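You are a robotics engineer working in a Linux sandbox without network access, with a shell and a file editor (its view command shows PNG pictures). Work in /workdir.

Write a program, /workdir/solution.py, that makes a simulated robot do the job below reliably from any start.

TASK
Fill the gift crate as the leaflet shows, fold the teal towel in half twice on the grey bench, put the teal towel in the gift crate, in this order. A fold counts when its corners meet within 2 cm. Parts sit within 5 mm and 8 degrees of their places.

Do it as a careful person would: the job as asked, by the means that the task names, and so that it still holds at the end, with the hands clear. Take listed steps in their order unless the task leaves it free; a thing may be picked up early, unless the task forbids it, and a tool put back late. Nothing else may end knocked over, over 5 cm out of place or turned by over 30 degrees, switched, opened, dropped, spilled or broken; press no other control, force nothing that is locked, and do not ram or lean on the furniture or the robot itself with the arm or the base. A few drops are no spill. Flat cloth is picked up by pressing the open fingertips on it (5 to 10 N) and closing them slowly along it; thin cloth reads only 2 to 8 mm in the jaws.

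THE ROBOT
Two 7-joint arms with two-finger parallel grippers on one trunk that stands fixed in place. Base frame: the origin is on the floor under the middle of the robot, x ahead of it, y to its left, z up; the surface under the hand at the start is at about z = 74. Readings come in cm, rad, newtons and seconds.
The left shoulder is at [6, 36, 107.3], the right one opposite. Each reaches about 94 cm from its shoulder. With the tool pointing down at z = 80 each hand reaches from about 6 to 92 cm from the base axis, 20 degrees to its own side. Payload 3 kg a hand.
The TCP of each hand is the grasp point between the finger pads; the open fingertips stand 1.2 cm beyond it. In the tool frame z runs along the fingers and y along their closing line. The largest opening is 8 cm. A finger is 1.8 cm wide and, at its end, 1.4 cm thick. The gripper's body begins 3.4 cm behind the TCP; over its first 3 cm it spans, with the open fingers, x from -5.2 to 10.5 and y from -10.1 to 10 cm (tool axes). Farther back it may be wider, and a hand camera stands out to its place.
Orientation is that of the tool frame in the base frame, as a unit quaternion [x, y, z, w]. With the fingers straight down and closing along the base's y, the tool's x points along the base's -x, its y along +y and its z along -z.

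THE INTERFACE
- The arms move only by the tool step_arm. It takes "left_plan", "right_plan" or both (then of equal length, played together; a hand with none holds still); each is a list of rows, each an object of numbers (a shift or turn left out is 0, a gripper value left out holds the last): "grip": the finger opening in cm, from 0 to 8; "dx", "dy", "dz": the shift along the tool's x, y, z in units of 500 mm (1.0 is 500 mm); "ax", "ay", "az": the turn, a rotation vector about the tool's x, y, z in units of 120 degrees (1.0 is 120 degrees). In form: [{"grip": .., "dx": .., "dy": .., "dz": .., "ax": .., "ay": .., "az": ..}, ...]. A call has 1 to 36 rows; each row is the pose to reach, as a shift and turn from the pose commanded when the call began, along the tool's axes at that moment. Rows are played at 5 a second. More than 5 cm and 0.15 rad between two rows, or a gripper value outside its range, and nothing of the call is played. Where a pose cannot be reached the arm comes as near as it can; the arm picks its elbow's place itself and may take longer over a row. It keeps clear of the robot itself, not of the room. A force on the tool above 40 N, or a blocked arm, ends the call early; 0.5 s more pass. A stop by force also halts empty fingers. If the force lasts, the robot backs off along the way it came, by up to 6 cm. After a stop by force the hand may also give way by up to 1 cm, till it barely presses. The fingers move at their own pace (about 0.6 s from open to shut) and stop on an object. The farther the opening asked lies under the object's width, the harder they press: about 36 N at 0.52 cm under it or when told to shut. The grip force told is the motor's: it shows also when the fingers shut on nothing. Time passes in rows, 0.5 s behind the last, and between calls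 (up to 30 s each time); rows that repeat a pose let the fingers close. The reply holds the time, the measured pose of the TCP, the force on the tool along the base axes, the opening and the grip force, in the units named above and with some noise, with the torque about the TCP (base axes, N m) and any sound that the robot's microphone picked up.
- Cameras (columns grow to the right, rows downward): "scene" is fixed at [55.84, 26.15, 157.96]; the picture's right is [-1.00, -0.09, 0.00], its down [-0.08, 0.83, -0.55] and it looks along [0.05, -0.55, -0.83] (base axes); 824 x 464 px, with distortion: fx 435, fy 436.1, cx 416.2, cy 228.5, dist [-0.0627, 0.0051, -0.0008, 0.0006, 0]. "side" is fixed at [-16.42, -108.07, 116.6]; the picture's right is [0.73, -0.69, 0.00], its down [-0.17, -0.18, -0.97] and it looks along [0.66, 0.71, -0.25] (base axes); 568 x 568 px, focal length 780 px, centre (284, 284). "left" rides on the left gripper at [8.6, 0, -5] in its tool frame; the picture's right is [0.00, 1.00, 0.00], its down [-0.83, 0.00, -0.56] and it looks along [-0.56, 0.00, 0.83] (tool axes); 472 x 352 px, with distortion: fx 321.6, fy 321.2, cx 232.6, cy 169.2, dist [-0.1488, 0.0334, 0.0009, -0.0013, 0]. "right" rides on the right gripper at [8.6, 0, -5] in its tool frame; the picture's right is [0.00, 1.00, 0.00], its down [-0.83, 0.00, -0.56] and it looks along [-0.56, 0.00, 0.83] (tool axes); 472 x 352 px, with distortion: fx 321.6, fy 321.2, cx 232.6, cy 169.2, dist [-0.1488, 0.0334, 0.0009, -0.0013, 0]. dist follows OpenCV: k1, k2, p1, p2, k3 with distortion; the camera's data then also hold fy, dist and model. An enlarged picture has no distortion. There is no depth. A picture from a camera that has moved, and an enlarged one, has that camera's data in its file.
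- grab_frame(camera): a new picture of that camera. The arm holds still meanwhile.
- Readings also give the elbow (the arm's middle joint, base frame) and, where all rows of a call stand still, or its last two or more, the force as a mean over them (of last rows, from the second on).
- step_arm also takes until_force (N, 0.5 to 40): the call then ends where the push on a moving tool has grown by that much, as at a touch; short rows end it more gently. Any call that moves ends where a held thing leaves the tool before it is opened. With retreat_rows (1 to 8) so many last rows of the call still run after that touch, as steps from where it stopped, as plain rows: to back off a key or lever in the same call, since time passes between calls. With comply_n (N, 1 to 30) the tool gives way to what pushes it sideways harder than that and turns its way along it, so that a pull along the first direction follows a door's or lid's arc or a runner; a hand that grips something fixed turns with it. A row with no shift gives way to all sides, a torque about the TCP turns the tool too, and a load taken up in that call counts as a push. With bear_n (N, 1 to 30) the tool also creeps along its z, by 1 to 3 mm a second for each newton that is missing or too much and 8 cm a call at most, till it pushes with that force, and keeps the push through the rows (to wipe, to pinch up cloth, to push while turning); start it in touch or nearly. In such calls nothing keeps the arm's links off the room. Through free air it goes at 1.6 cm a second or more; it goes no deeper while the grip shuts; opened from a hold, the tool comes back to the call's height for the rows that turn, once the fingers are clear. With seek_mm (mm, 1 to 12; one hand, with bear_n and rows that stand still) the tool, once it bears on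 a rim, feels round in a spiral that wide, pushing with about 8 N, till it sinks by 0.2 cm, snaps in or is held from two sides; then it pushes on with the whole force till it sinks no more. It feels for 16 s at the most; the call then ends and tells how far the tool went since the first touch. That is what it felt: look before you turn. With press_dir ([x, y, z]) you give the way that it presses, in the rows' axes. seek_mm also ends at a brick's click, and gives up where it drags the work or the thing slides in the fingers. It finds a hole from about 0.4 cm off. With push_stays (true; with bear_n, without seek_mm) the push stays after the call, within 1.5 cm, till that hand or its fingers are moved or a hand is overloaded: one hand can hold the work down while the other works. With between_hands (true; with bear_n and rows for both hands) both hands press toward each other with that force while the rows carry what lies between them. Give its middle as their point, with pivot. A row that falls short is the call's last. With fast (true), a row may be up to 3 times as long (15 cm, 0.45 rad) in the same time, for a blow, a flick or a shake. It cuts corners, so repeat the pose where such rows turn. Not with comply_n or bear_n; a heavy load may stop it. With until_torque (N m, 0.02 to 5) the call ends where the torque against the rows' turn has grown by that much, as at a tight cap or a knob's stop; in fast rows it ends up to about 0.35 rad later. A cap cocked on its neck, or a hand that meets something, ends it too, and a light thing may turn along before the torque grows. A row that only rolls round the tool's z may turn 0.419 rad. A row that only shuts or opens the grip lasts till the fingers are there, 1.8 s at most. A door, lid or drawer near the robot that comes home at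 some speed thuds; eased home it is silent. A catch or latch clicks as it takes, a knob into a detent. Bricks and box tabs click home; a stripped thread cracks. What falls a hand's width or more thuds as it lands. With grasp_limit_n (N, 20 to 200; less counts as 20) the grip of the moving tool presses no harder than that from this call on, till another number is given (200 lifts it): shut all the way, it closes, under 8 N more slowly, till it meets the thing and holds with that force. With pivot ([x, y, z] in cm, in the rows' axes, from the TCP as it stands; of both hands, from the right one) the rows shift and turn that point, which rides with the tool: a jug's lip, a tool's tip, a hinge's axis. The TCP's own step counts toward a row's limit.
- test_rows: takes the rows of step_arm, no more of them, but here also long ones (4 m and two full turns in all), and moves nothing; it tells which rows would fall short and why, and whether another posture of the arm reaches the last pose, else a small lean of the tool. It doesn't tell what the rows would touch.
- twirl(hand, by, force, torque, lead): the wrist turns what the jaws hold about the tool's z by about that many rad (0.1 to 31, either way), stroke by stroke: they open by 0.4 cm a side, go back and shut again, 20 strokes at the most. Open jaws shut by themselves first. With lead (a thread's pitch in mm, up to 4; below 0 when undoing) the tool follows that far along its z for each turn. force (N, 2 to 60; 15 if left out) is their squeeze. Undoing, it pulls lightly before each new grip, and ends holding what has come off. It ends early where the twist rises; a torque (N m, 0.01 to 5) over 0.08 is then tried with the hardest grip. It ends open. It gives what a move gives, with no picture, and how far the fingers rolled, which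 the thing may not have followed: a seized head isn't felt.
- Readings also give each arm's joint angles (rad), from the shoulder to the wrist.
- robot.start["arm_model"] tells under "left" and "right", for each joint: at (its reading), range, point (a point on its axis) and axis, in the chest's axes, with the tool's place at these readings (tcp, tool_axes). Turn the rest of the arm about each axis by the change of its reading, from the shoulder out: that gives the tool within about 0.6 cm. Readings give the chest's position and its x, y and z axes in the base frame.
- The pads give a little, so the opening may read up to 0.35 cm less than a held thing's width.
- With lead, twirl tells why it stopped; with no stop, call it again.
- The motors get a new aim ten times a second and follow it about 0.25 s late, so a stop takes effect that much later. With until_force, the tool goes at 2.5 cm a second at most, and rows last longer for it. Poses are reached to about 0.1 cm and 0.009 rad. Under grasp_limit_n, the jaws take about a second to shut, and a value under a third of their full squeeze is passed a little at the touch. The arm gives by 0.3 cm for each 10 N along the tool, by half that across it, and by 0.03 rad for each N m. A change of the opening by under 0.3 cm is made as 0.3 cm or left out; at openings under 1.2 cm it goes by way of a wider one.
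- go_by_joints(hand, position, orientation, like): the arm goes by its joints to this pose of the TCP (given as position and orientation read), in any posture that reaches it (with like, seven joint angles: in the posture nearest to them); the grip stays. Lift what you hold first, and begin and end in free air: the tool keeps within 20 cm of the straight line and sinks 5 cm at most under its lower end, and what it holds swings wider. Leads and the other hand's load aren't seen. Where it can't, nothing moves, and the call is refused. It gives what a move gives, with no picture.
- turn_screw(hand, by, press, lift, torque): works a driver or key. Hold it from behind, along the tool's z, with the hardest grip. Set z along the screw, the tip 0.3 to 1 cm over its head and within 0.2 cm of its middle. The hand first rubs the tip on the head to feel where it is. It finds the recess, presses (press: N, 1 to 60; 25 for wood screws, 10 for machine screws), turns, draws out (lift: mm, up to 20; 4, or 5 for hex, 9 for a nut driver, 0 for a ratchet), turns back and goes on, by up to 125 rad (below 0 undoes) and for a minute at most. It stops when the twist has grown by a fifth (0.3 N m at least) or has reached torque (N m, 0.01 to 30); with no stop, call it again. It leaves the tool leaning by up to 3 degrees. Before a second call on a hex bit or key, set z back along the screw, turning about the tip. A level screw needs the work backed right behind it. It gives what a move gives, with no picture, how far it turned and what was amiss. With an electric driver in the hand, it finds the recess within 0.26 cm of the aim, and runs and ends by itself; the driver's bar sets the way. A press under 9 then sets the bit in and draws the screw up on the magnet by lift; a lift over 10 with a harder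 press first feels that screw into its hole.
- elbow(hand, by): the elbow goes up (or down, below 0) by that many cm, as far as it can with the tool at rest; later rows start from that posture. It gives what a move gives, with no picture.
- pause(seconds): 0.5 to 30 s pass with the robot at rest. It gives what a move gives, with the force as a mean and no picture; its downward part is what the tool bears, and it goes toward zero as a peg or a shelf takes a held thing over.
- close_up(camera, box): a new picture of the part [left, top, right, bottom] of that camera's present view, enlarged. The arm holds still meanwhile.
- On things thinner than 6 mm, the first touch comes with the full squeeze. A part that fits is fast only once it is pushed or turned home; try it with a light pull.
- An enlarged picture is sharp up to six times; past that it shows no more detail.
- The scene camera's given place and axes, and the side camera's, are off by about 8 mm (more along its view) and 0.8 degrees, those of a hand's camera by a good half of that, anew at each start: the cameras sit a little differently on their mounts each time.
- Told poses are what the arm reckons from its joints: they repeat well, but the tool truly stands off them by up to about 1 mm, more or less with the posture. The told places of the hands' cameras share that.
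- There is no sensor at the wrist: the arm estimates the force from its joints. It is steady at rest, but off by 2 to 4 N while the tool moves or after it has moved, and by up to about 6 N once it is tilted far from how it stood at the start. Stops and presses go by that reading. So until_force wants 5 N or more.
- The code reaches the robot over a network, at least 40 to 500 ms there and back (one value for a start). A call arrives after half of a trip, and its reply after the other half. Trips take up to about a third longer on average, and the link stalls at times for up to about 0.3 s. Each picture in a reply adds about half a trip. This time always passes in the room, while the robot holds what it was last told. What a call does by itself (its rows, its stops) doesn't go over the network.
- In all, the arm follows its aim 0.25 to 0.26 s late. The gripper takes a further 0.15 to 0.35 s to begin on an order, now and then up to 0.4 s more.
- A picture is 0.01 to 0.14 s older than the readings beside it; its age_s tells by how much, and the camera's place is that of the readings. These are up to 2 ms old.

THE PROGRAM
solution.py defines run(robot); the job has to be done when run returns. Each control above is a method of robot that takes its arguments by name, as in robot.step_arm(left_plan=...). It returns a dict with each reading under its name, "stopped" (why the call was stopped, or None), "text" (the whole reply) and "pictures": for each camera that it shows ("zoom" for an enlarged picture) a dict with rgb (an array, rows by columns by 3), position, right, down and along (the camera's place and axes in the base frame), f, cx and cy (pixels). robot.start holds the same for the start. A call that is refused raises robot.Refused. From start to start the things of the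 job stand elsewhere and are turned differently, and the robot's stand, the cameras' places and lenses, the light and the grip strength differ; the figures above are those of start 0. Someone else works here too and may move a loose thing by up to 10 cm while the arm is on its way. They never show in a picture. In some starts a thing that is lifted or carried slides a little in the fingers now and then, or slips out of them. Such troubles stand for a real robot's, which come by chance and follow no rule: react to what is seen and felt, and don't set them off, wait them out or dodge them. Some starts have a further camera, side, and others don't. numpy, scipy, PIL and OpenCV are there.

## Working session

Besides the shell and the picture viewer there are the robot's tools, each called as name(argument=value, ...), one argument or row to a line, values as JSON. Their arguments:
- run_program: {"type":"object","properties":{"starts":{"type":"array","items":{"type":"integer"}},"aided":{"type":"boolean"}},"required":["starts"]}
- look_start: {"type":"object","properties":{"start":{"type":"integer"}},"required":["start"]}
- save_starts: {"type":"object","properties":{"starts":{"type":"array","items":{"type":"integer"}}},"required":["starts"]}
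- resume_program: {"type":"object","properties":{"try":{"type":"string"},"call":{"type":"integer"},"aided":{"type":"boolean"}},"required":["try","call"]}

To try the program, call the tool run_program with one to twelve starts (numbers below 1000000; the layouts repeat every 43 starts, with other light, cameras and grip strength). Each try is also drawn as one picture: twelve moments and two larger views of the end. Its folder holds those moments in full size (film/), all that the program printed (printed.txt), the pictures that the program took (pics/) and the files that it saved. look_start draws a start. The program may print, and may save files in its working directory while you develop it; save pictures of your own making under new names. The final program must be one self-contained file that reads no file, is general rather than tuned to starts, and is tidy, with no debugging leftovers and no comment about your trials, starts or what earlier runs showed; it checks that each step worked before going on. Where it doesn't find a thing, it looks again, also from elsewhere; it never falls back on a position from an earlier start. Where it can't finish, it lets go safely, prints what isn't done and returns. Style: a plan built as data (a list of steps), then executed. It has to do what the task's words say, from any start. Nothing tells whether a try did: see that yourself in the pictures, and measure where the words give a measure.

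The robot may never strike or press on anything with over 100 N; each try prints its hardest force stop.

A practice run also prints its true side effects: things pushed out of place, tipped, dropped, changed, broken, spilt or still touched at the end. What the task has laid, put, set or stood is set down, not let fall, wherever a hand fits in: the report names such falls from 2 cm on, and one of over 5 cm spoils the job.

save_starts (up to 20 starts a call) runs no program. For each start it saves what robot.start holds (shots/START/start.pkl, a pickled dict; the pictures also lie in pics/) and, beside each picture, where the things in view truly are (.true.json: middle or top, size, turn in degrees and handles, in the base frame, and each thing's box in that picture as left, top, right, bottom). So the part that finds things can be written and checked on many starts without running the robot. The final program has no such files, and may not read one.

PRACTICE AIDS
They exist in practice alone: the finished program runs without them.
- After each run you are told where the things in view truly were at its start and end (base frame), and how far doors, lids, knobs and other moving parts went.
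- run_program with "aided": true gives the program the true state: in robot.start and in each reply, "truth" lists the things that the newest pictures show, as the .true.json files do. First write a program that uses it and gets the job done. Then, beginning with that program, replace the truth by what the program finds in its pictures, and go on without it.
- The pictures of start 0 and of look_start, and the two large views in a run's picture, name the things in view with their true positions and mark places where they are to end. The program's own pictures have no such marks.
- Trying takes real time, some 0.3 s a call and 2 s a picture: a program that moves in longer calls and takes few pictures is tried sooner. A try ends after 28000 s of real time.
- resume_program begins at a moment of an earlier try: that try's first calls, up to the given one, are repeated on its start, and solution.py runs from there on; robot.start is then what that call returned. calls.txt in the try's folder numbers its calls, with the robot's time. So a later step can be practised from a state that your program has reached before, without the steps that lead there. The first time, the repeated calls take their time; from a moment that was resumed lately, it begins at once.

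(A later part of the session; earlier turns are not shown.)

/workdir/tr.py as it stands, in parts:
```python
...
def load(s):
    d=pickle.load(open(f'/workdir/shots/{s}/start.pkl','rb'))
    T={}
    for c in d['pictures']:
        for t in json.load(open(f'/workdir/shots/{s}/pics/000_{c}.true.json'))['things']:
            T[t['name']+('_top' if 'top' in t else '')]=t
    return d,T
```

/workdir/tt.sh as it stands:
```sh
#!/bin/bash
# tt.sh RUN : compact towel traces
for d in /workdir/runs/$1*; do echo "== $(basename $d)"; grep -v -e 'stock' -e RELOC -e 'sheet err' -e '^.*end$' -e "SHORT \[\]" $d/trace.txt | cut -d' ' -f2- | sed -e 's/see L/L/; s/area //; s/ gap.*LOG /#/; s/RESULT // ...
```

```bash
cd /workdir && cat > res.py <<'E'
"""res.py RUN: fold accuracy table"""
import sys,glob,re
for d in sorted(glob.glob('runs/%s*'%sys.argv[1]),key=lambda d:(d[:8],int(d.split('start')[1]))):
    T=[l.split(' ',1)[1] for l in open(d+'/trace.txt') if '|' in l[:5]]
    N=lambda l:[float(x) for x in re.findall(r'-?\d+\.?\d*',l)]
    f=lambda v:' '.join('%.1f'%x for x in v)
    out=[d.split('start')[1]+':']; last=''; lifts=0
    for l in T:
        if l.startswith('TURN'): out.append('T'+l.split()[1])
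        if l.startswith('stretch'): lifts+=1
        if l.startswith('pinch'): last='/'.join(re.findall(r"', (\d\.\d+)",l))
        if l.startswith('land') and '-l' in sys.argv: v=N(l); out.append('land '+f(v[0:8:2])+' > '+f(v[8:16:2]))
        if 'RESULT fold1' in l: v=N(l)[1:]; out.append('n%d w%s F1 %s z%s'%(lifts,last,f(v[:4]),f([v[5]-74,v[7]-74])))
        if 'RESULT fold2' in l or 'RESULT crate' in l: v=N(l.split('max')[1]); out.append('w%s %s h%.1f %s z%.1f'%(last,'F2' if 'fold2' in l else 'CR',v[1],f(v[2:8]),v[11]-v[8]))
        if l.startswith('see L2') or l.startswith('see L4'): v=N(l); out.append('(%s)'%f(v[2:4]))
    print(' | '.join(out))
E
python res.py 047 -l; ./tt.sh 047_start29 '.' 60 1400;  ./tt.sh 047 'STOP\|SHORT\|PUT\|fail\|wound\|cannot\|elbow' 70 260 | grep -v '^$'
```

```text
2: | T-0.5 | land 0.4 2.3 0.3 1.7 > 2.8 3.1 3.3 2.1 | (15.1 30.6) | n2 w0.46/0.77 F1 1.2 1.4 0.2 0.8 z0.7 1.9 | (15.0 15.3) | w0.84 F2 h1.2 0.8 0.6 1.1 0.4 0.6 -0.6 z2.2 | (14.8 15.4) | w0.98 CR h1.6 1.0 -0.1 1.5 -0.6 0.2 -0.6 z2.2
3: | T-0.5 | land -0.7 2.2 0.4 4.1 > 2.5 2.7 4.0 3.6 | (15.2 30.2) | n2 w0.49/0.41 F1 0.4 1.1 0.2 0.4 z0.9 2.2 | (15.2 15.4) | w0.69 F2 h1.2 0.3 0.5 0.3 1.2 -0.2 0.4 z2.4 | (15.3 15.3) | w0.88 CR h1.3 1.0 -0.1 1.2 0.7 -0.0 0.8 z2.4
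5: | T0.0 | land -0.3 2.5 0.3 1.9 > 1.8 3.0 1.9 2.1 | (14.8 30.4) | n6 w0.72/0.32 F1 -0.2 0.7 -1.2 0.1 z1.2 1.4 | (15.1 15.6) | w0.82 F2 h1.1 0.1 -1.1 0.8 -0.4 0.3 -0.2 z1.8 | (15.1 15.2) | w1.18 CR h1.4 0.5 -1.3 1.0 -0.7 0.3 -0.0 z1.8
7: | T0.0 | land 0.4 2.3 -0.0 2.6 > 2.4 2.5 3.3 3.1 | (15.0 30.5) | n2 w0.68/0.42 F1 0.1 0.4 -0.0 -0.6 z1.7 1.1 | (15.4 15.4) | w0.68 F2 h1.1 -0.3 0.6 0.3 0.7 -0.7 0.8 z2.2 | (15.1 15.3) | w1.07 CR h1.9 0.4 -0.2 0.9 -0.8 -0.7 0.3 z2.3
10: | T0.0 | land -0.1 2.7 0.7 1.7 > 2.7 3.0 2.5 1.6 | (14.8 30.4) | n2 w0.42/0.51 F1 0.9 1.3 -0.3 0.6 z1.0 1.7 | (14.8 15.3) | w0.78 F2 h1.3 0.7 0.1 1.2 -0.1 0.9 -1.0 z2.1 | (15.1 15.8) | w1.05 CR h2.7 1.4 -0.7 2.2 -1.6 1.0 -1.4 z2.1
17: | T0.0 | land -0.1 1.6 0.3 2.4 > 3.6 1.8 2.5 1.9 | (15.4 31.0) | n2 w0.4/0.62 F1 -0.6 -1.4 1.8 -2.0 z0.8 1.8 | (14.9 15.4) | w0.72 F2 h3.6 1.4 -0.5 1.3 -1.1 0.6 -3.5 z2.4 | (15.0 15.4) | w1.96 F2 h3.4 1.4 -0.5 1.3 -1.1 0.4 -3.4 z2.4 | (14.3 15.6) | w0.96 CR h2.2 0.0 -0.5 -0.2 -0.4 -1.2 -1.9 z2.4
21: | T0.0 | land 0.6 2.6 0.3 2.0 > 2.6 2.9 2.8 2.3 | (14.8 30.4) | n2 w0.56/0.68 F1 0.5 0.8 -0.3 0.3 z1.0 0.9 | (15.2 15.4) | w0.81 F2 h1.4 0.2 -0.4 1.3 -0.5 0.5 -0.7 z2.3 | (15.0 15.2) | w1.05 CR h2.3 0.8 -0.8 1.7 -1.5 0.8 -1.7 z2.6
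29: | T0.0
== 047_start29
 still wound r;TURN 0.0;L1 197 14.23 21.68#14;site 23. 37. 0 front 23.06 5.6 -1.0 True True;L1 192 14.29 21.6 #17;chose -6.9 -1 -1 1.0 l -1 18 12 178 r 1 24 12 178 ; SHORT pinch;pinch l 0.59 76.71 0 0 -122 r 0.0 78.9 0 18 12; SHORT put_down; SHORT put_down; SHORT put_down; SHORT put_down; PUT DOWN; SHORT see_towel; SHORT see_towel; SHORT see_towel;L1 197 15.4 21.24#18;chose -6.7 -1 -1 1.0 l -1 24 18 178 r 1 18 6 178 ;pinch l 0.81 76.19 0 0 -119 r 0.88 75.73 0 18 16;stretch 14.8 21.1; q3 l 0.9 carry st ey62 tw-116; elbow l; q3 l 0.7 carry el ey58 tw-117; SHORT carry; elbow l; SHORT carry; q3 l -0.1 st ey51 tw-124; SHORT see_towel; SHORT see_towel; SHORT see_towel; SHORT see_towel; SHORT see_towel; SHORT see_towel; SHORT see_towel;L1 427 27.06 28.62#21; cannot l hand would fall short: row 1 2 3 6 7 8 9 10 11 12 ; cannot l hand would fall short: row 1 2 3 4 8 9 10 11 12 13; cannot l hand would fall short: row 1 2 3 4 6 7 8 9 10 11 r; cannot l hand would fall short: row 1 2 3 7 8 9 10 11 12 ro; cannot l hand would fall short: row 1 2 3 4 6 7 8 9 10 11 r; cannot l hand would fall short: row 1 2 3 6 7 8 9 10 11 12 ;no option; cannot l hand would fall short: row 1 2 3 5 6 7 8 9 10 11 1; cannot l hand would fall short: row 1 2 3 4 5 6 7 8 9 10 11; cannot l hand would fall short: row 1 2 3 4 5 6 7 8 9 10 11; cannot l hand would fall short: row 1 2 3 5 6 7 8 9 10 11 1; cannot l hand woul

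== 047_start10
 elbow l; SHORT carry; elbow r; SHORT carry; SHORT see_towel; STOP see_towel stopped l hand: the arm was blocked forearm on somethi; still wound l; STOP see_towel stopped in row 5 l hand: the arm was blocked forearm o; still wound l; elbow r; SHORT carry; stil
== 047_start17
 SHORT put_down; SHORT put_down; SHORT put_down; SHORT put_down; PUT DOWN; SHORT see_towel; still wound r; SHORT pinch; SHORT pinch;
== 047_start2
== 047_start21
 elbow l; SHORT carry; elbow r; SHORT carry; still wound l; elbow r; SHORT carry; elbow l; SHORT carry;
== 047_start29
 still wound r; SHORT pinch; SHORT put_down; SHORT put_down; SHORT put_down; SHORT put_down; PUT DOWN; SHORT see_towel; SHORT see_towel; SHORT see_towel; elbow l; SHORT carry; elbow l; SHORT carry; SHORT see_towel; SHORT see_towel; SHORT see_towel; SHORT see_t
== 047_start3
 still wound r;
== 047_start5
 elbow r; SHORT carry; elbow r; SHORT carry; elbow r; SHORT carry;
== 047_start7
 elbow r; SHORT carry;
```

```bash
cd /workdir && grep -n -e STOP -e SHORT -e wound -e elbow -e q3 -e chose -e 'see L' runs/047_start10/trace.txt | cut -d: -f2- | sed 's/the commanded pose is now[^(]*//; s/stopped//' | cut -c1-170 | head -22; grep cannot runs/047_start29/trace.txt | head -2 | cut -c1-200;  python - <<'E'
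import pickle,numpy as np
for s in (10,29):
    L=pickle.load(open(f'runs/047_start{s}/log.pkl','rb')); print([(l['n'],l['cam'][0],l['tool'][:3,3].round().astype(int).tolist()) for l in L[17:23]])
E
grep -c . runs/047_start29/calls.txt; grep -n "elbow\|go_by\|test_rows" runs/047_start29/calls.txt | cut -d: -f2 | head -20 | tr '\n' ';'
```

```text
34|47 see L1 area 199 [13.7  23.79] gap 6.7 open 0.24 top 79.4 LOG 14
40|58 see L1 area 199 [13.71 23.92] gap 6.8 open 0.24 top 79.4 LOG 17
40|58 chose -12.3 (-1, 1, 6.0) [('l', 1, 12, -6, 179), ('r', -1, 24, 0, 179)] 
61|98   q3 left 1.0 ['carry'] st ey46 tw-90
62|99   elbow left
62|99   q3 left 0.7 ['carry'] el ey43 tw-90
62|99   SHORT ['carry']
65|104   q3 left 1.0 [] st ey30 tw-91
73|118   q3 left 0.0 ['see_towel'] go ey35 tw-91
75|121 see L1 area 620 [28.85 29.63] gap 11.6 open 0.71 top 77.4 LOG 18
75|121 chose -21.0 (-1, 1, 6.0) [('l', 1, 12, -6, 179), ('r', -1, 24, 0, 179)] 
76|128   q3 right 0.7 ['hover'] st ey-26 tw-28
81|139   elbow right
81|139   q3 right 0.4 ['carry'] el ey-20 tw-31
81|139   SHORT ['carry']
94|161   q3 left -0.9 [] st ey26 tw-88
95|163   q3 left -1.3 [] st ey23 tw-89
102|174   SHORT ['see_towel']
103|177   STOP ['see_towel']  (left hand): the arm was blocked (forearm on something outside); 
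103|177   still wound left
104|178   STOP ['see_towel']  in row 5 (left hand): the arm was blocked (forearm on something outside); ([56.51, 23.99, 103.43], [11.51, 48.7, 136.91], [-0.1, -0.3, 0.5])
106|181   q3 left -0.5 ['see_towel'] go ey35 tw-55
98|175   cannot left hand would fall short: row 1, 2, 3, 6, 7, 8, 9, 10, 11, 12 (row 1: joint 5, 6 at its end (1 is at the shoulder); short by 8.4
98|175   cannot left hand would fall short: row 1, 2, 3, 4, 8, 9, 10, 11, 12, 13 (row 1: joint 5, 6 at its end (1 is at the shoulder); short by 3.
[(40, 'l', [53, 5, 113]), (75, 'l', [55, 22, 113]), (105, 'l', [57, 24, 103]), (108, 'l', [55, 18, 120]), (111, 'l', [56, 21, 125]), (113, 'l', [56, 21, 113])]
[(40, 'l', [55, 40, 113]), (60, 'l', [50, 43, 113]), (92, 'l', [32, 53, 89]), (95, 'l', [32, 53, 89]), (98, 'l', [32, 53, 90])]
174
12 16.6 s go_by_joints;24 39.5 s go_by_joints;41 72.0 s test_rows;59 105.2 s go_by_joints;62 111.6 s test_rows;83 154.0 s elbow;84 154.9 s elbow;90 168.2 s go_by_joints;101 178.6 s test_rows;102 178.7 s test_rows;103 178.9 s test_rows;104 179.0 s test_rows;105 179.1 s test_rows;106 179.2 s test_rows;107 179.9 s test_rows;108 180.1 s test_rows;109 180.2 s test_rows;110 180.3 s test_rows;111 181.6 s test_rows;112 181.7 s test_rows;
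```

```bash
cd /workdir && ls && wc -l src/*.py dev/*.py && cat build.sh
```

```text
bak
build.sh
col.py
col2.py
dev
ds.py
ed.py
geo0.py
geo1.py
geo2.py
held.py
last.sh
log.pkl
lv.py
mk.sh
mklab.py
mock.py
mont.py
mp.py
off.py
pics
res.py
runs
shots
solution.py
src
start0
t_c.py
t_cal.py
t_f.py
t_g.py
t_h.py
t_i.py
t_j.py
t_k.py
t_l.py
t_m.py
t_n.py
t_p.py
t_s.py
t_u.py
t_v.py
t_w.py
tr.py
tr.sh
trace.txt
tt.sh
tv.py
v
   303 src/a_core.py
   383 src/b_sight.py
   200 src/c_arms.py
   264 src/d_world.py
   381 src/e_pack.py
   149 src/f_cloth.py
   219 src/g_nip.py
   198 src/h_towel.py
   195 src/i_fold.py
    31 src/z_run.py
    60 dev/aid1.py
    12 dev/drop.py
    24 dev/e1.py
    13 dev/e10.py
    28 dev/e11.py
    11 dev/e12.py
    28 dev/e13.py
    31 dev/e14.py
    16 dev/e15.py
    16 dev/e16.py
    20 dev/e17.py
    19 dev/e18.py
    13 dev/e2.py
    18 dev/e3.py
    21 dev/e4.py
     9 dev/e5.py
    20 dev/e6.py
     6 dev/e7.py
    12 dev/e8.py
    16 dev/e9.py
    63 dev/hook.py
    11 dev/l1.py
    26 dev/lab.py
     1 dev/only.py
    18 dev/probe.py
     8 dev/state.py
     7 dev/t1.py
    51 dev/towel.py
   136 dev/x0.py
    28 dev/x1.py
    25 dev/x2.py
  3090 total
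#!/bin/bash
cd /workdir; cat src/*.py "$@" > solution.py; python -m pyflakes solution.py 2>/dev/null | head; python -c "import solution"
```

```bash
cd /workdir && cat src/a_core.py src/c_arms.py
```

```text
"""Fills the gift crate, folds the teal towel twice and lays it in the crate.

Lengths are in cm, angles in degrees, and poses are 4 x 4 matrices in the base frame.
"""
from collections import namedtuple
from contextlib import suppress
from copy import copy
from functools import lru_cache
from itertools import combinations, permutations, product

import cv2
import numpy as np
from scipy.spatial.transform import Rotation

BENCH_Z = 74.0
HANDS = ("left", "right")
SIGN = {"left": 1, "right": -1}
SHOULDER = {"left": np.array([6.0, 36.0, 107.3]), "right": np.array([6.0, -36.0, 107.3])}
UP = np.array([0.0, 0.0, 1.0])
FINGERS_DOWN = np.diag([-1.0, 1.0, -1.0])
TIP = 1.2                                   # fingertips beyond the TCP
LENS = np.array([8.6, 0.0, -5.0])           # hand camera, tool frame


class Failed(Exception):
    """A step cannot be finished."""


# ---------------------------------------------------------------- geometry

def unit(v):
    v = np.asarray(v, float)
    return v / np.maximum(np.linalg.norm(v, axis=-1, keepdims=True), 1e-9)


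def length(v):
    return float(np.linalg.norm(v))


def wrap(angle, period=360.0):
    return (angle + period / 2) % period - period / 2


def bearing(v):
    return float(np.degrees(np.arctan2(v[1], v[0])))


def heading(angle):
    return np.array([np.cos(np.radians(angle)), np.sin(np.radians(angle))])


def spin(vector):
    """Rotation matrix of a rotation vector in rad."""
    return cv2.Rodrigues(np.asarray(vector, float))[0]


def spin_vector(matrix):
    return Rotation.from_matrix(matrix).as_rotvec()


def about(axis, angle):
    return spin(np.eye(3)["xyz".index(axis)] * np.radians(angle))


def pose(position=(0, 0, 0), axes=np.eye(3)):
    out = np.eye(4)
    out[:3, :3], out[:3, 3] = axes, position
    return out


def standing(xy, z, yaw):
    return pose([xy[0], xy[1], z], about("z", yaw))


def tool_axes(yaw, pitch=0.0, roll=0.0):
    """Fingers down with the camera looking toward yaw; pitch leans the fingers that way."""
    return about("z", yaw) @ about("y", -pitch) @ about("x", roll) @ FINGERS_DOWN


def shifted(frame, shift):
    return pose(frame[:3, 3] + shift, frame[:3, :3])


def at_height(frame, z):
    return shifted(frame, UP * (z - frame[2, 3]))


def apply(frame, points):
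    return np.asarray(points, float) @ frame[:3, :3].T + frame[:3, 3]


def apply_each(frames, points):
    return points @ frames[:, :3, :3].transpose(0, 2, 1) + frames[:, None, :3, 3]


def invert(frame):
    return pose(-frame[:3, :3].T @ frame[:3, 3], frame[:3, :3].T)


def yaw_of(frame):
    return bearing(frame[:3, 0])


def tilt_of(frame):
    return float(np.degrees(np.arccos(np.clip(frame[2, 2], -1, 1))))


# ---------------------------------------------------------------- shapes of the things

Solid = namedtuple("Solid", "round centre half colour bevel")


def box(x, y, z, colour):
    span = np.sort(np.array([x, y, z], float), axis=1)
    return Solid(False, span.mean(1), (span[:, 1] - span[:, 0]) / 2, colour, 0.0)


def cylinder(radius, z, colour, bevel=0.0, at=(0.0, 0.0)):
    return Solid(True, np.array([*at, (z[0] + z[1]) / 2]),
                 np.array([radius, radius, (z[1] - z[0]) / 2]), colour, bevel)


def carton(thick, wide, tall, colour):
    return [box((-thick / 2, thick / 2), (-wide / 2, wide / 2), (0, tall), colour)]


def bottle(colour):
    return [cylinder(1.6, (0, 5.5), colour, 0.25), cylinder(1.6, (5.5, 7.15), colour, 0.9),
            cylinder(1.1, (7.15, 8.8), "cap", 0.15)]


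class Body:
    """A rigid thing made of boxes and cylinders; its origin is the middle of its underside."""

    def __init__(self, name, solids, frame=None, rims=()):
        self.name, self.solids, self.pose, self.rims = name, solids, frame, list(rims)
        self.round = solids[0].round
        self.half = solids[0].half
        self.height = max(s.centre[2] + s.half[2] for s in solids)

    def at(self, frame):
        return Body(self.name, self.solids, frame, self.rims)

    @property
    def middle(self):
        return apply(self.pose, UP * self.height / 2)

    def turned(self, axes):
        """The pose after a turn about the middle, given in the body's own axes."""
        return self.pose @ pose(UP * self.height / 2, axes) @ pose(-UP * self.height / 2)

    def distance(self, points):
        """Signed distance of the points from the surface."""
        local = apply(invert(self.pose), points)
        nearest = np.inf
        for solid in self.solids:
            p = np.abs(local - solid.centre)
            if solid.round:
                q = np.stack([np.hypot(p[..., 0], p[..., 1]), p[..., 2]], -1) - solid.half[1:]
            else:
                q = p - solid.half
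            outside = np.linalg.norm(np.maximum(q, 0), axis=-1)
            nearest = np.minimum(nearest, outside + np.minimum(q.max(-1), 0))
        return nearest


# name: solids, place in the crate (x toward the card slot, y to the left), place in the holder
Part = namedtuple("Part", "solids seat stock")
PARTS = {
    "gift card": Part(carton(0.3, 6.0, 9.0, "orange"), (16.6, 0.0, 2.8), (14.8, 0.0)),
    "hand cream jar": Part([cylinder(2.2, (0, 4.4), "pink", 0.25)], (12.48, -7.4, 1.0), (-12.9, 2.7)),
    "lotion bottle": Part(bottle("white"), (12.48, -1.7, 1.0), (3.8, 3.2)),
    "body wash bottle": Part(bottle("black"), (12.48, 3.2, 1.0), (9.5, 0.0)),
    "shampoo bottle": Part(bottle("green"), (12.48, 8.1, 1.0), (3.8, -3.2)),
    "nail brush carton": Part(carton(2.0, 5.6, 5.2, "blue"), (6.47, -7.1, 1.0), (-7.1, -2.5)),
    "lip balm": Part([cylinder(0.95, (0, 6.6), "red", 0.15)], (6.47, 1.7, 1.0), (-12.9, -4.0)),
    "scent roller": Part([cylinder(0.95, (0, 8.0), "purple", 0.15)], (6.47, -1.9, 1.0), (-7.1, 4.2)),
    "soap carton": Part(carton(2.2, 5.8, 6.2, "yellow"), (6.47, 7.0, 1.0), (-1.9, 0.0)),
}
CARD = "gift card"
SEAM = {"hand cream jar": 1.1, "lip balm": 2.05, "scent roller": 2.0}       # below the top
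CRATE_FLOOR, INSERT_TOP, CRATE_TOP = 0.6, 3.0, 5.0
BAY = np.array([[-16.7, -10.5], [3.7, 10.5]])       # the towel's compartment
HOLDER_FLOOR, HOLDER_TOP = 0.4, 1.6


def pocket(part, xy, z, play, colour):
    """The rim of the pocket that takes the part."""
    foot = part.solids[0]
    return Solid(foot.round, np.array([*xy, z]), (foot.half + play) * (1, 1, 0), colour, 0.0)


def make_crate():
    walls = (0, CRATE_TOP)
    solids = [box((-17.3, 15.9), (-11.1, 11.1), (0, CRATE_FLOOR), "wood"),
              box((-17.3, 15.9), (-11.1, -10.5), walls, "wood"),
              box((-17.3, 15.9), (10.5, 11.1), walls, "wood"),
              box((-17.3, -16.7), (-11.1, 11.1), walls, "wood"),
              box((15.3, 15.9), (-11.1, 11.1), walls, "wood"),
              box((15.9, 17.3), (-4.0, 4.0), walls, "wood"),
              box((3.7, 4.27), (-10.5, 10.5), (0, 3.6), "wood"),
              box((4.27, 15.3), (-10.5, 10.5), (0, INSERT_TOP), "insert")]
    rims = [pocket(part, part.seat[:2], 2.76, 0.08, "insert") for name, part in PARTS.items() if name != CARD]
    return Body("gift crate", solids, rims=rims)


def make_holder():
    solids = [box((-15.85, 15.85), (-5.8, 5.8), (0, HOLDER_TOP), "holder"),
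              box((13.85, 15.85), (-5.8, 5.8), (0, 3.4), "holder")]
    rims = [pocket(part, part.stock, HOLDER_TOP, 0.2, "holder") for name, part in PARTS.items() if name != CARD]
    return Body("holder", solids, rims=rims)


def make_hand(opening, frame=np.eye(4), slack=0.0):
    solids = [box((-2.2, 2.2), (-10.1, 10.1), (-5.0, -3.4), "hand"),
              box((-3.2, 3.2), (-10.1, 10.1), (-11.0, -5.0), "hand"),
              box((-5.7, -3.2), (-2.0, 2.0), (-9.2, -4.6), "hand"),
              box((7.2, 11.8), (-1.8, 1.8), (-10.0, -5.2), "hand"),
              box((-4.5, 4.5), (-4.5, 4.5), (-20.0, -11.0), "hand")]
    for side, (z, thick) in product((-1, 1), (((-0.2, TIP), 1.45), ((-1.5, -0.2), 2.0), ((-3.4, -1.5), 2.8))):
        solids.append(box((-0.9, 0.9), (side * opening / 2, side * (opening / 2 + thick)), z, "hand"))
    if slack:
        solids = [s._replace(half=s.half + slack) for s in solids[5:]]
    return Body("hand", solids, frame)


@lru_cache(None)
def hand_skin(opening):
    """Points on the faces of the hand that can lead a move, in the tool frame."""
    points = []
    for solid in make_hand(opening).solids:
        step = 0.45 if solid.half[0] < 1 else 1.0 if solid.centre[2] > -11 else 1.8
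        axes = [np.linspace(-h, h, int(np.ceil(2 * h / step)) + 1) for h in solid.half]
        grid = np.stack(np.meshgrid(*axes), -1).reshape(-1, 3)
        leading = np.isclose(np.abs(grid[:, 0]), solid.half[0]) | np.isclose(grid[:, 2], solid.half[2])
        points.append(grid[leading] + solid.centre)
    return np.vstack(points)


@lru_cache(None)
def skin_of(name):
    """Evenly spread points on a thing's surface with their normals, areas and colours."""
    body = make_crate() if name == "gift crate" else Body(name, PARTS[name].solids)
    step = 2.2 if name == "gift crate" else 0.33 * (body.half[1] * body.height) ** 0.4
    patches = []

    def spread(half):
        count = max(1, round(2 * half / step))
        return (np.arange(count) * 2 + 1 - count) * half / count, 2 * half / count

    for solid in body.solids:
        (xs, dx), (ys, dy), (zs, dz) = (spread(half) for half in solid.half)
        if solid.round:
            arcs, arc = spread(np.pi * solid.half[0])
            ring = [np.append(heading(np.degrees(a / solid.half[0])), 0) for a in arcs]
            found = [(out * solid.half[0] + UP * z, out, arc * dz) for out, z in product(ring, zs)]
            found += [(np.array([x, y, end * solid.half[2]]), UP * end, dx * dy)
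                      for x, y, end in product(xs, ys, (-1, 1)) if np.hypot(x, y) < solid.half[0]]
        else:
            found = []
            for axis, end in product(range(3), (-1, 1)):
                spans = [[end * solid.half[k]] if k == axis else span for k, span in enumerate((xs, ys, zs))]
                area = dx * dy * dz / (dx, dy, dz)[axis]
                found += [(np.array(point), np.eye(3)[axis] * end, area) for point in product(*spans)]
        patches += [(point + solid.centre, normal, area, solid.colour) for point, normal, area in found]
    points, normals, areas, colours = (np.array(column) for column in zip(*patches))
    bare = body.at(np.eye(4)).distance(points + 0.05 * normals) > 0.02
    if name == "gift crate":
        bare &= normals[:, 2] > 0.5
    return points[bare], normals[bare], areas[bare], colours[bare]


def hit_depth(solid, origin, rays):
    """How far each ray goes until it meets the solid (body frame)."""
    origin = origin - solid.centre
    with np.errstate(all="ignore"):
        a, b = (-solid.half - origin) / rays, (solid.half - origin) / rays
        near, far = np.minimum(a, b), np.maximum(a, b)
        if solid.round:
            square, along = (rays[:, :2] ** 2).sum(1), rays[:, :2] @ origin[:2]
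            root = np.sqrt(along ** 2 - square * (origin[:2] @ origin[:2] - solid.half[0] ** 2))
            near[:, :2], far[:, :2] = ((-along - root) / square)[:, None], ((root - along) / square)[:, None]
        enter, leave = near.max(1), far.min(1)
        return np.where((enter < leave) & (enter > 0), enter, np.inf)


def cast(bodies, origin, rays):
    """Depth, colour name and body number (-1: the bench) of what each ray meets first."""
    depth = np.where(rays[:, 2] < -1e-6, (BENCH_Z - origin[2]) / np.minimum(rays[:, 2], -1e-6), 1e3)
    colour, owner = np.full(len(rays), "bench", "U8"), np.full(len(rays), -1)
    for number, body in enumerate(bodies):
        start, local = apply(invert(body.pose), origin), rays @ body.pose[:3, :3]
        for solid in body.solids:
            way = solid.centre - start
            near = np.flatnonzero((local @ way) ** 2 > way @ way - solid.half @ solid.half)
            if len(near):
                hit = hit_depth(solid, start, local[near])
                first = hit < depth[near]
                near = near[first]
                depth[near], colour[near], owner[near] = hit[first], solid.colour, number
    return depth, colour, owner


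# ---------------------------------------------------------------- the arms

ROW_SHIFT, ROW_TURN, MOST_ROWS = 4.0, 0.13, 36
WRIST_MIDDLE, WRIST_RANGE = {"left": -45.0, "right": 45.0}, 160.0
UPPER_ARM, FOREARM, LEAST_BEND = 32.66, 39.28, -20.0
HAND_POINTS = np.array([(0, 0, -24), (0, 0, -19), (0, 0, -13), (0, -6, -7), (0, 6, -7), (6.5, 0, -7.5)])
SAFE_Z = BENCH_Z + 17.0                     # an empty hand clears everything from here up


def azimuth(hand, position):
    return bearing(np.asarray(position)[:2] - SHOULDER[hand][:2])


def twist(hand, tools):
    """The yaw of the tool poses, counted from the direction in which the arm reaches."""
    way, axes = tools[..., :2, 3] - SHOULDER[hand][:2], tools[..., :3, :3] @ FINGERS_DOWN
    yaw = np.arctan2(axes[..., 1, 0] - axes[..., 0, 1], axes[..., 0, 0] + axes[..., 1, 1])
    return wrap(np.degrees(yaw - np.arctan2(way[..., 1], way[..., 0])) - WRIST_MIDDLE[hand]) + WRIST_MIDDLE[hand]


def wrist(hand, tools):
    """Where the wrist is for the tool poses: it stands off the tool's axis toward the shoulder."""
    fingers = tools[..., :3, 2]
    flange = tools[..., :3, 3] - 20.7 * fingers
    way = flange - SHOULDER[hand]
    return flange - 8.8 * unit(way - (way * fingers).sum(-1, keepdims=True) * fingers)


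def spare_reach(hand, tools):
    """How much farther the arm could stretch or bend at the tool poses; below 0 it cannot get there."""
    way, fingers = wrist(hand, tools) - SHOULDER[hand], tools[..., :3, 2]
    span, level = np.linalg.norm(way, axis=-1), way[..., :2]
    forearm = np.arctan2(-way[..., 2], np.linalg.norm(level, axis=-1)) + np.arccos(
        np.minimum((span ** 2 + FOREARM ** 2 - UPPER_ARM ** 2) / (2 * span * FOREARM), 1))
    bend = np.degrees(np.arctan2(-fingers[..., 2], (fingers[..., :2] * unit(level)).sum(-1)) - forearm)
    spare = np.min([UPPER_ARM + FOREARM - span, span - 19.0, (bend - LEAST_BEND) / 5], axis=0)
    return np.where(np.abs(twist(hand, tools) - WRIST_MIDDLE[hand]) < WRIST_RANGE, spare, -10.0)


def skeleton(hand, tools):
    """Points along the forearm, the wrist and the hand at the tool poses, with the elbow at its highest."""
    joint = wrist(hand, tools)
    span = np.linalg.norm(joint - SHOULDER[hand], axis=-1, keepdims=True)
    way = (joint - SHOULDER[hand]) / span
    along = np.minimum((span ** 2 + UPPER_ARM ** 2 - FOREARM ** 2) / (2 * span), UPPER_ARM)
    elbow = SHOULDER[hand] + along * way + np.sqrt(UPPER_ARM ** 2 - along ** 2) * unit(UP - way[:, 2:] * way)
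    forearm = np.linspace(elbow, joint, 7, axis=1)
    return np.concatenate([forearm, apply_each(tools, HAND_POINTS)], axis=1)


def arm_gaps(tools):
    """How far the arms keep apart, for each pair of the left and the right hand's tool poses."""
    a, b = (skeleton(hand, tools[hand]) for hand in HANDS)
    squares = (a ** 2).sum(-1)[:, :, None, None] + (b ** 2).sum(-1) - 2 * np.tensordot(a, b, (2, 2))
    return np.sqrt(np.maximum(squares.min((1, 3)), 0)) - 10.0


def coordinates(hand, tool):
    """Position, lean as a rotation vector, and yaw on the side that the wrist can turn to."""
    axis = np.cross(-UP, tool[:3, 2])
    lean = unit(axis) * np.arctan2(length(axis), -tool[2, 2])
    return np.r_[tool[:3, 3], lean, azimuth(hand, tool[:3, 3]) + twist(hand, tool)]


def between(hand, start, goal, count):
    """So many poses on the way to the goal, which is the last."""
    steps = np.linspace(coordinates(hand, start), coordinates(hand, goal), count + 1)[1:]
    return [pose(x[:3], spin(x[3:6]) @ tool_axes(x[6])) for x in steps]


def row_count(hand, start, goal, shift, turn):
    step = coordinates(hand, goal) - coordinates(hand, start)
    swing = np.hypot(length(step[3:6]), np.radians(step[6]))
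    return max(1, int(np.ceil(max(length(step[:3]) / shift, swing / turn))))


def viewpoint(hand, target, distance, turn=0.0, steepest=-20):
    """A tool pose from which the hand's camera sees the target, as steeply as the reach allows."""
    frames = []
    for pitch in (*range(steepest, 31, 10), *range(steepest - 10, -41, -10)):
        axes = tool_axes(azimuth(hand, target) + turn, pitch)
        frame = pose(target - axes @ (unit([-0.48, 0, 0.88]) * distance + LENS), axes)
        frames.append(at_height(frame, max(frame[2, 3], SAFE_Z + 3)))
    return max(frames, key=lambda frame: min(spare_reach(hand, frame), 2.5))


class Arms:
    """Moves the hands along lists of (pose, opening) and keeps the newest readings."""

    def __init__(self, robot):
        self.robot, self.readings = robot, dict(robot.start)

    def call(self, control, **arguments):
        reply = getattr(self.robot, control)(**arguments)
        self.readings.update(reply)
        return reply

    def pose(self, hand):
        axes = Rotation.from_quat(self.readings[hand + "_orientation"]).as_matrix()
        return pose(self.readings[hand + "_position"], axes)

    def width(self, hand):
        return self.readings[hand + "_width"]

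    def force(self, hand):
        return np.array(self.readings[hand + "_wrist_force"])

    @staticmethod
    def rows(start, path):
        rows, turn = [], np.zeros(3)
        for frame, opening in path:
            step = invert(start) @ frame
            short = spin_vector(step[:3, :3])
            turn = min(short, short - 2 * np.pi * unit(short), key=lambda vector: length(vector - turn))
            numbers = np.r_[step[:3, 3] / 50, turn / np.radians(120)]
            row = dict(zip(("dx", "dy", "dz", "ax", "ay", "az"), numbers.tolist()))
            if opening is not None:
                row["grip"] = float(np.clip(opening, 0, 8))
            rows.append(row)
        return rows

    def paths(self, goals, opening=None, shift=ROW_SHIFT, turn=ROW_TURN):
        """Cuts the hands' equally long lists of goals into short rows that run in step."""
        paths = {hand: [] for hand in goals}
        for leg in range(len(next(iter(goals.values())))):
            ends = {hand: (frames[leg - 1] if leg else self.pose(hand), frames[leg]) for hand, frames in goals.items()}
            count = max(row_count(hand, *pair, shift, turn) for hand, pair in ends.items())
            for hand, pair in ends.items():
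                paths[hand] += [(frame, opening) for frame in between(hand, *pair, count)]
        return paths

    def play(self, paths, starts=None, **options):
        """Returns None if all rows were played, else why not."""
        starts = starts or {hand: self.pose(hand) for hand in paths}
        for first in range(0, len(next(iter(paths.values()))), MOST_ROWS):
            part = {hand: path[first:first + MOST_ROWS] for hand, path in paths.items()}
            plans = {hand + "_plan": self.rows(starts[hand], path) for hand, path in part.items()}
            reply = self.call("step_arm", **plans, **options)
            if reply["stopped"] or "out of reach" in reply["text"]:
                return reply["stopped"] or "out of reach"
            starts = {hand: path[-1][0] for hand, path in part.items()}
        return None

    def move(self, hand, *frames, opening=None, shift=ROW_SHIFT, **options):
        return self.play(self.paths({hand: frames}, opening, shift), **options)

    def can_reach(self, goals):
        paths = self.paths(goals, shift=40.0, turn=1.2)
        reply = self.robot.test_rows(**{hand + "_plan": self.rows(self.pose(hand), path)
                                        for hand, path in paths.items()})
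        return not any("fall short" in key for key in reply)

    def route(self, hand, goal, z=SAFE_Z, start=None):
        """Up, across and down."""
        start = self.pose(hand) if start is None else start
        rise = [at_height(start, z)] if start[2, 3] < z - 0.5 else []
        over = [at_height(goal, z)] if goal[2, 3] < z - 0.5 else []
        return rise + over + [goal]

    def travel(self, hand, goal, opening=None, z=SAFE_Z):
        """Takes the empty hand to a pose in free air; returns whether it got there."""
        for _ in range(2):
            if self.pose(hand)[2, 3] < z - 3:
                self.move(hand, at_height(self.pose(hand), z))
            self.unwind(hand)
            if self.move(hand, *self.route(hand, goal, z), opening=opening) != "out of reach":
                break
        return length(self.pose(hand)[:3, 3] - goal[:3, 3]) < 1.0

    def unwind(self, hand):
        """Brings an elbow that has swung aside back to its usual place."""
        joints, tool = self.readings[hand + "_joint angles"], self.pose(hand)
        if abs(joints[2]) < 0.35:
            return
        way, turn = azimuth(hand, tool[:3, 3]), np.clip(twist(hand, tool) - WRIST_MIDDLE[hand], -130, 130)
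        place = SHOULDER[hand][:2] + np.clip(length((tool[:3, 3] - SHOULDER[hand])[:2]), 40, 70) * heading(way)
        easy = pose((*place, max(tool[2, 3], SAFE_Z + 9)), tool_axes(way + WRIST_MIDDLE[hand] + turn))
        if tool[2, 3] < SAFE_Z + 8:
            self.move(hand, easy)
        with suppress(self.robot.Refused):
            self.call("go_by_joints", hand=hand, position=easy[:3, 3].tolist(),
                      orientation=Rotation.from_matrix(easy[:3, :3]).as_quat().tolist(),
                      like=[-SIGN[hand] * np.radians(way), 0.0, 0.0, 2.0, 0.0, 1.0, joints[6]])

    def raise_elbow(self, hand):
        """Lifts an elbow that has swung aside while the hand stays where it is."""
        for _ in range(2):
            aside = heading(azimuth(hand, wrist(hand, self.pose(hand))) + 90)
            if abs((self.readings[hand + "_elbow"] - SHOULDER[hand])[:2] @ aside) > 8:
                with suppress(self.robot.Refused):
                    self.call("elbow", hand=hand, by=10)

    def grip(self, hand, opening):
        self.play({hand: [(self.pose(hand), opening)]})


def other(hand):
    return HANDS[1 - HANDS.index(hand)]
```

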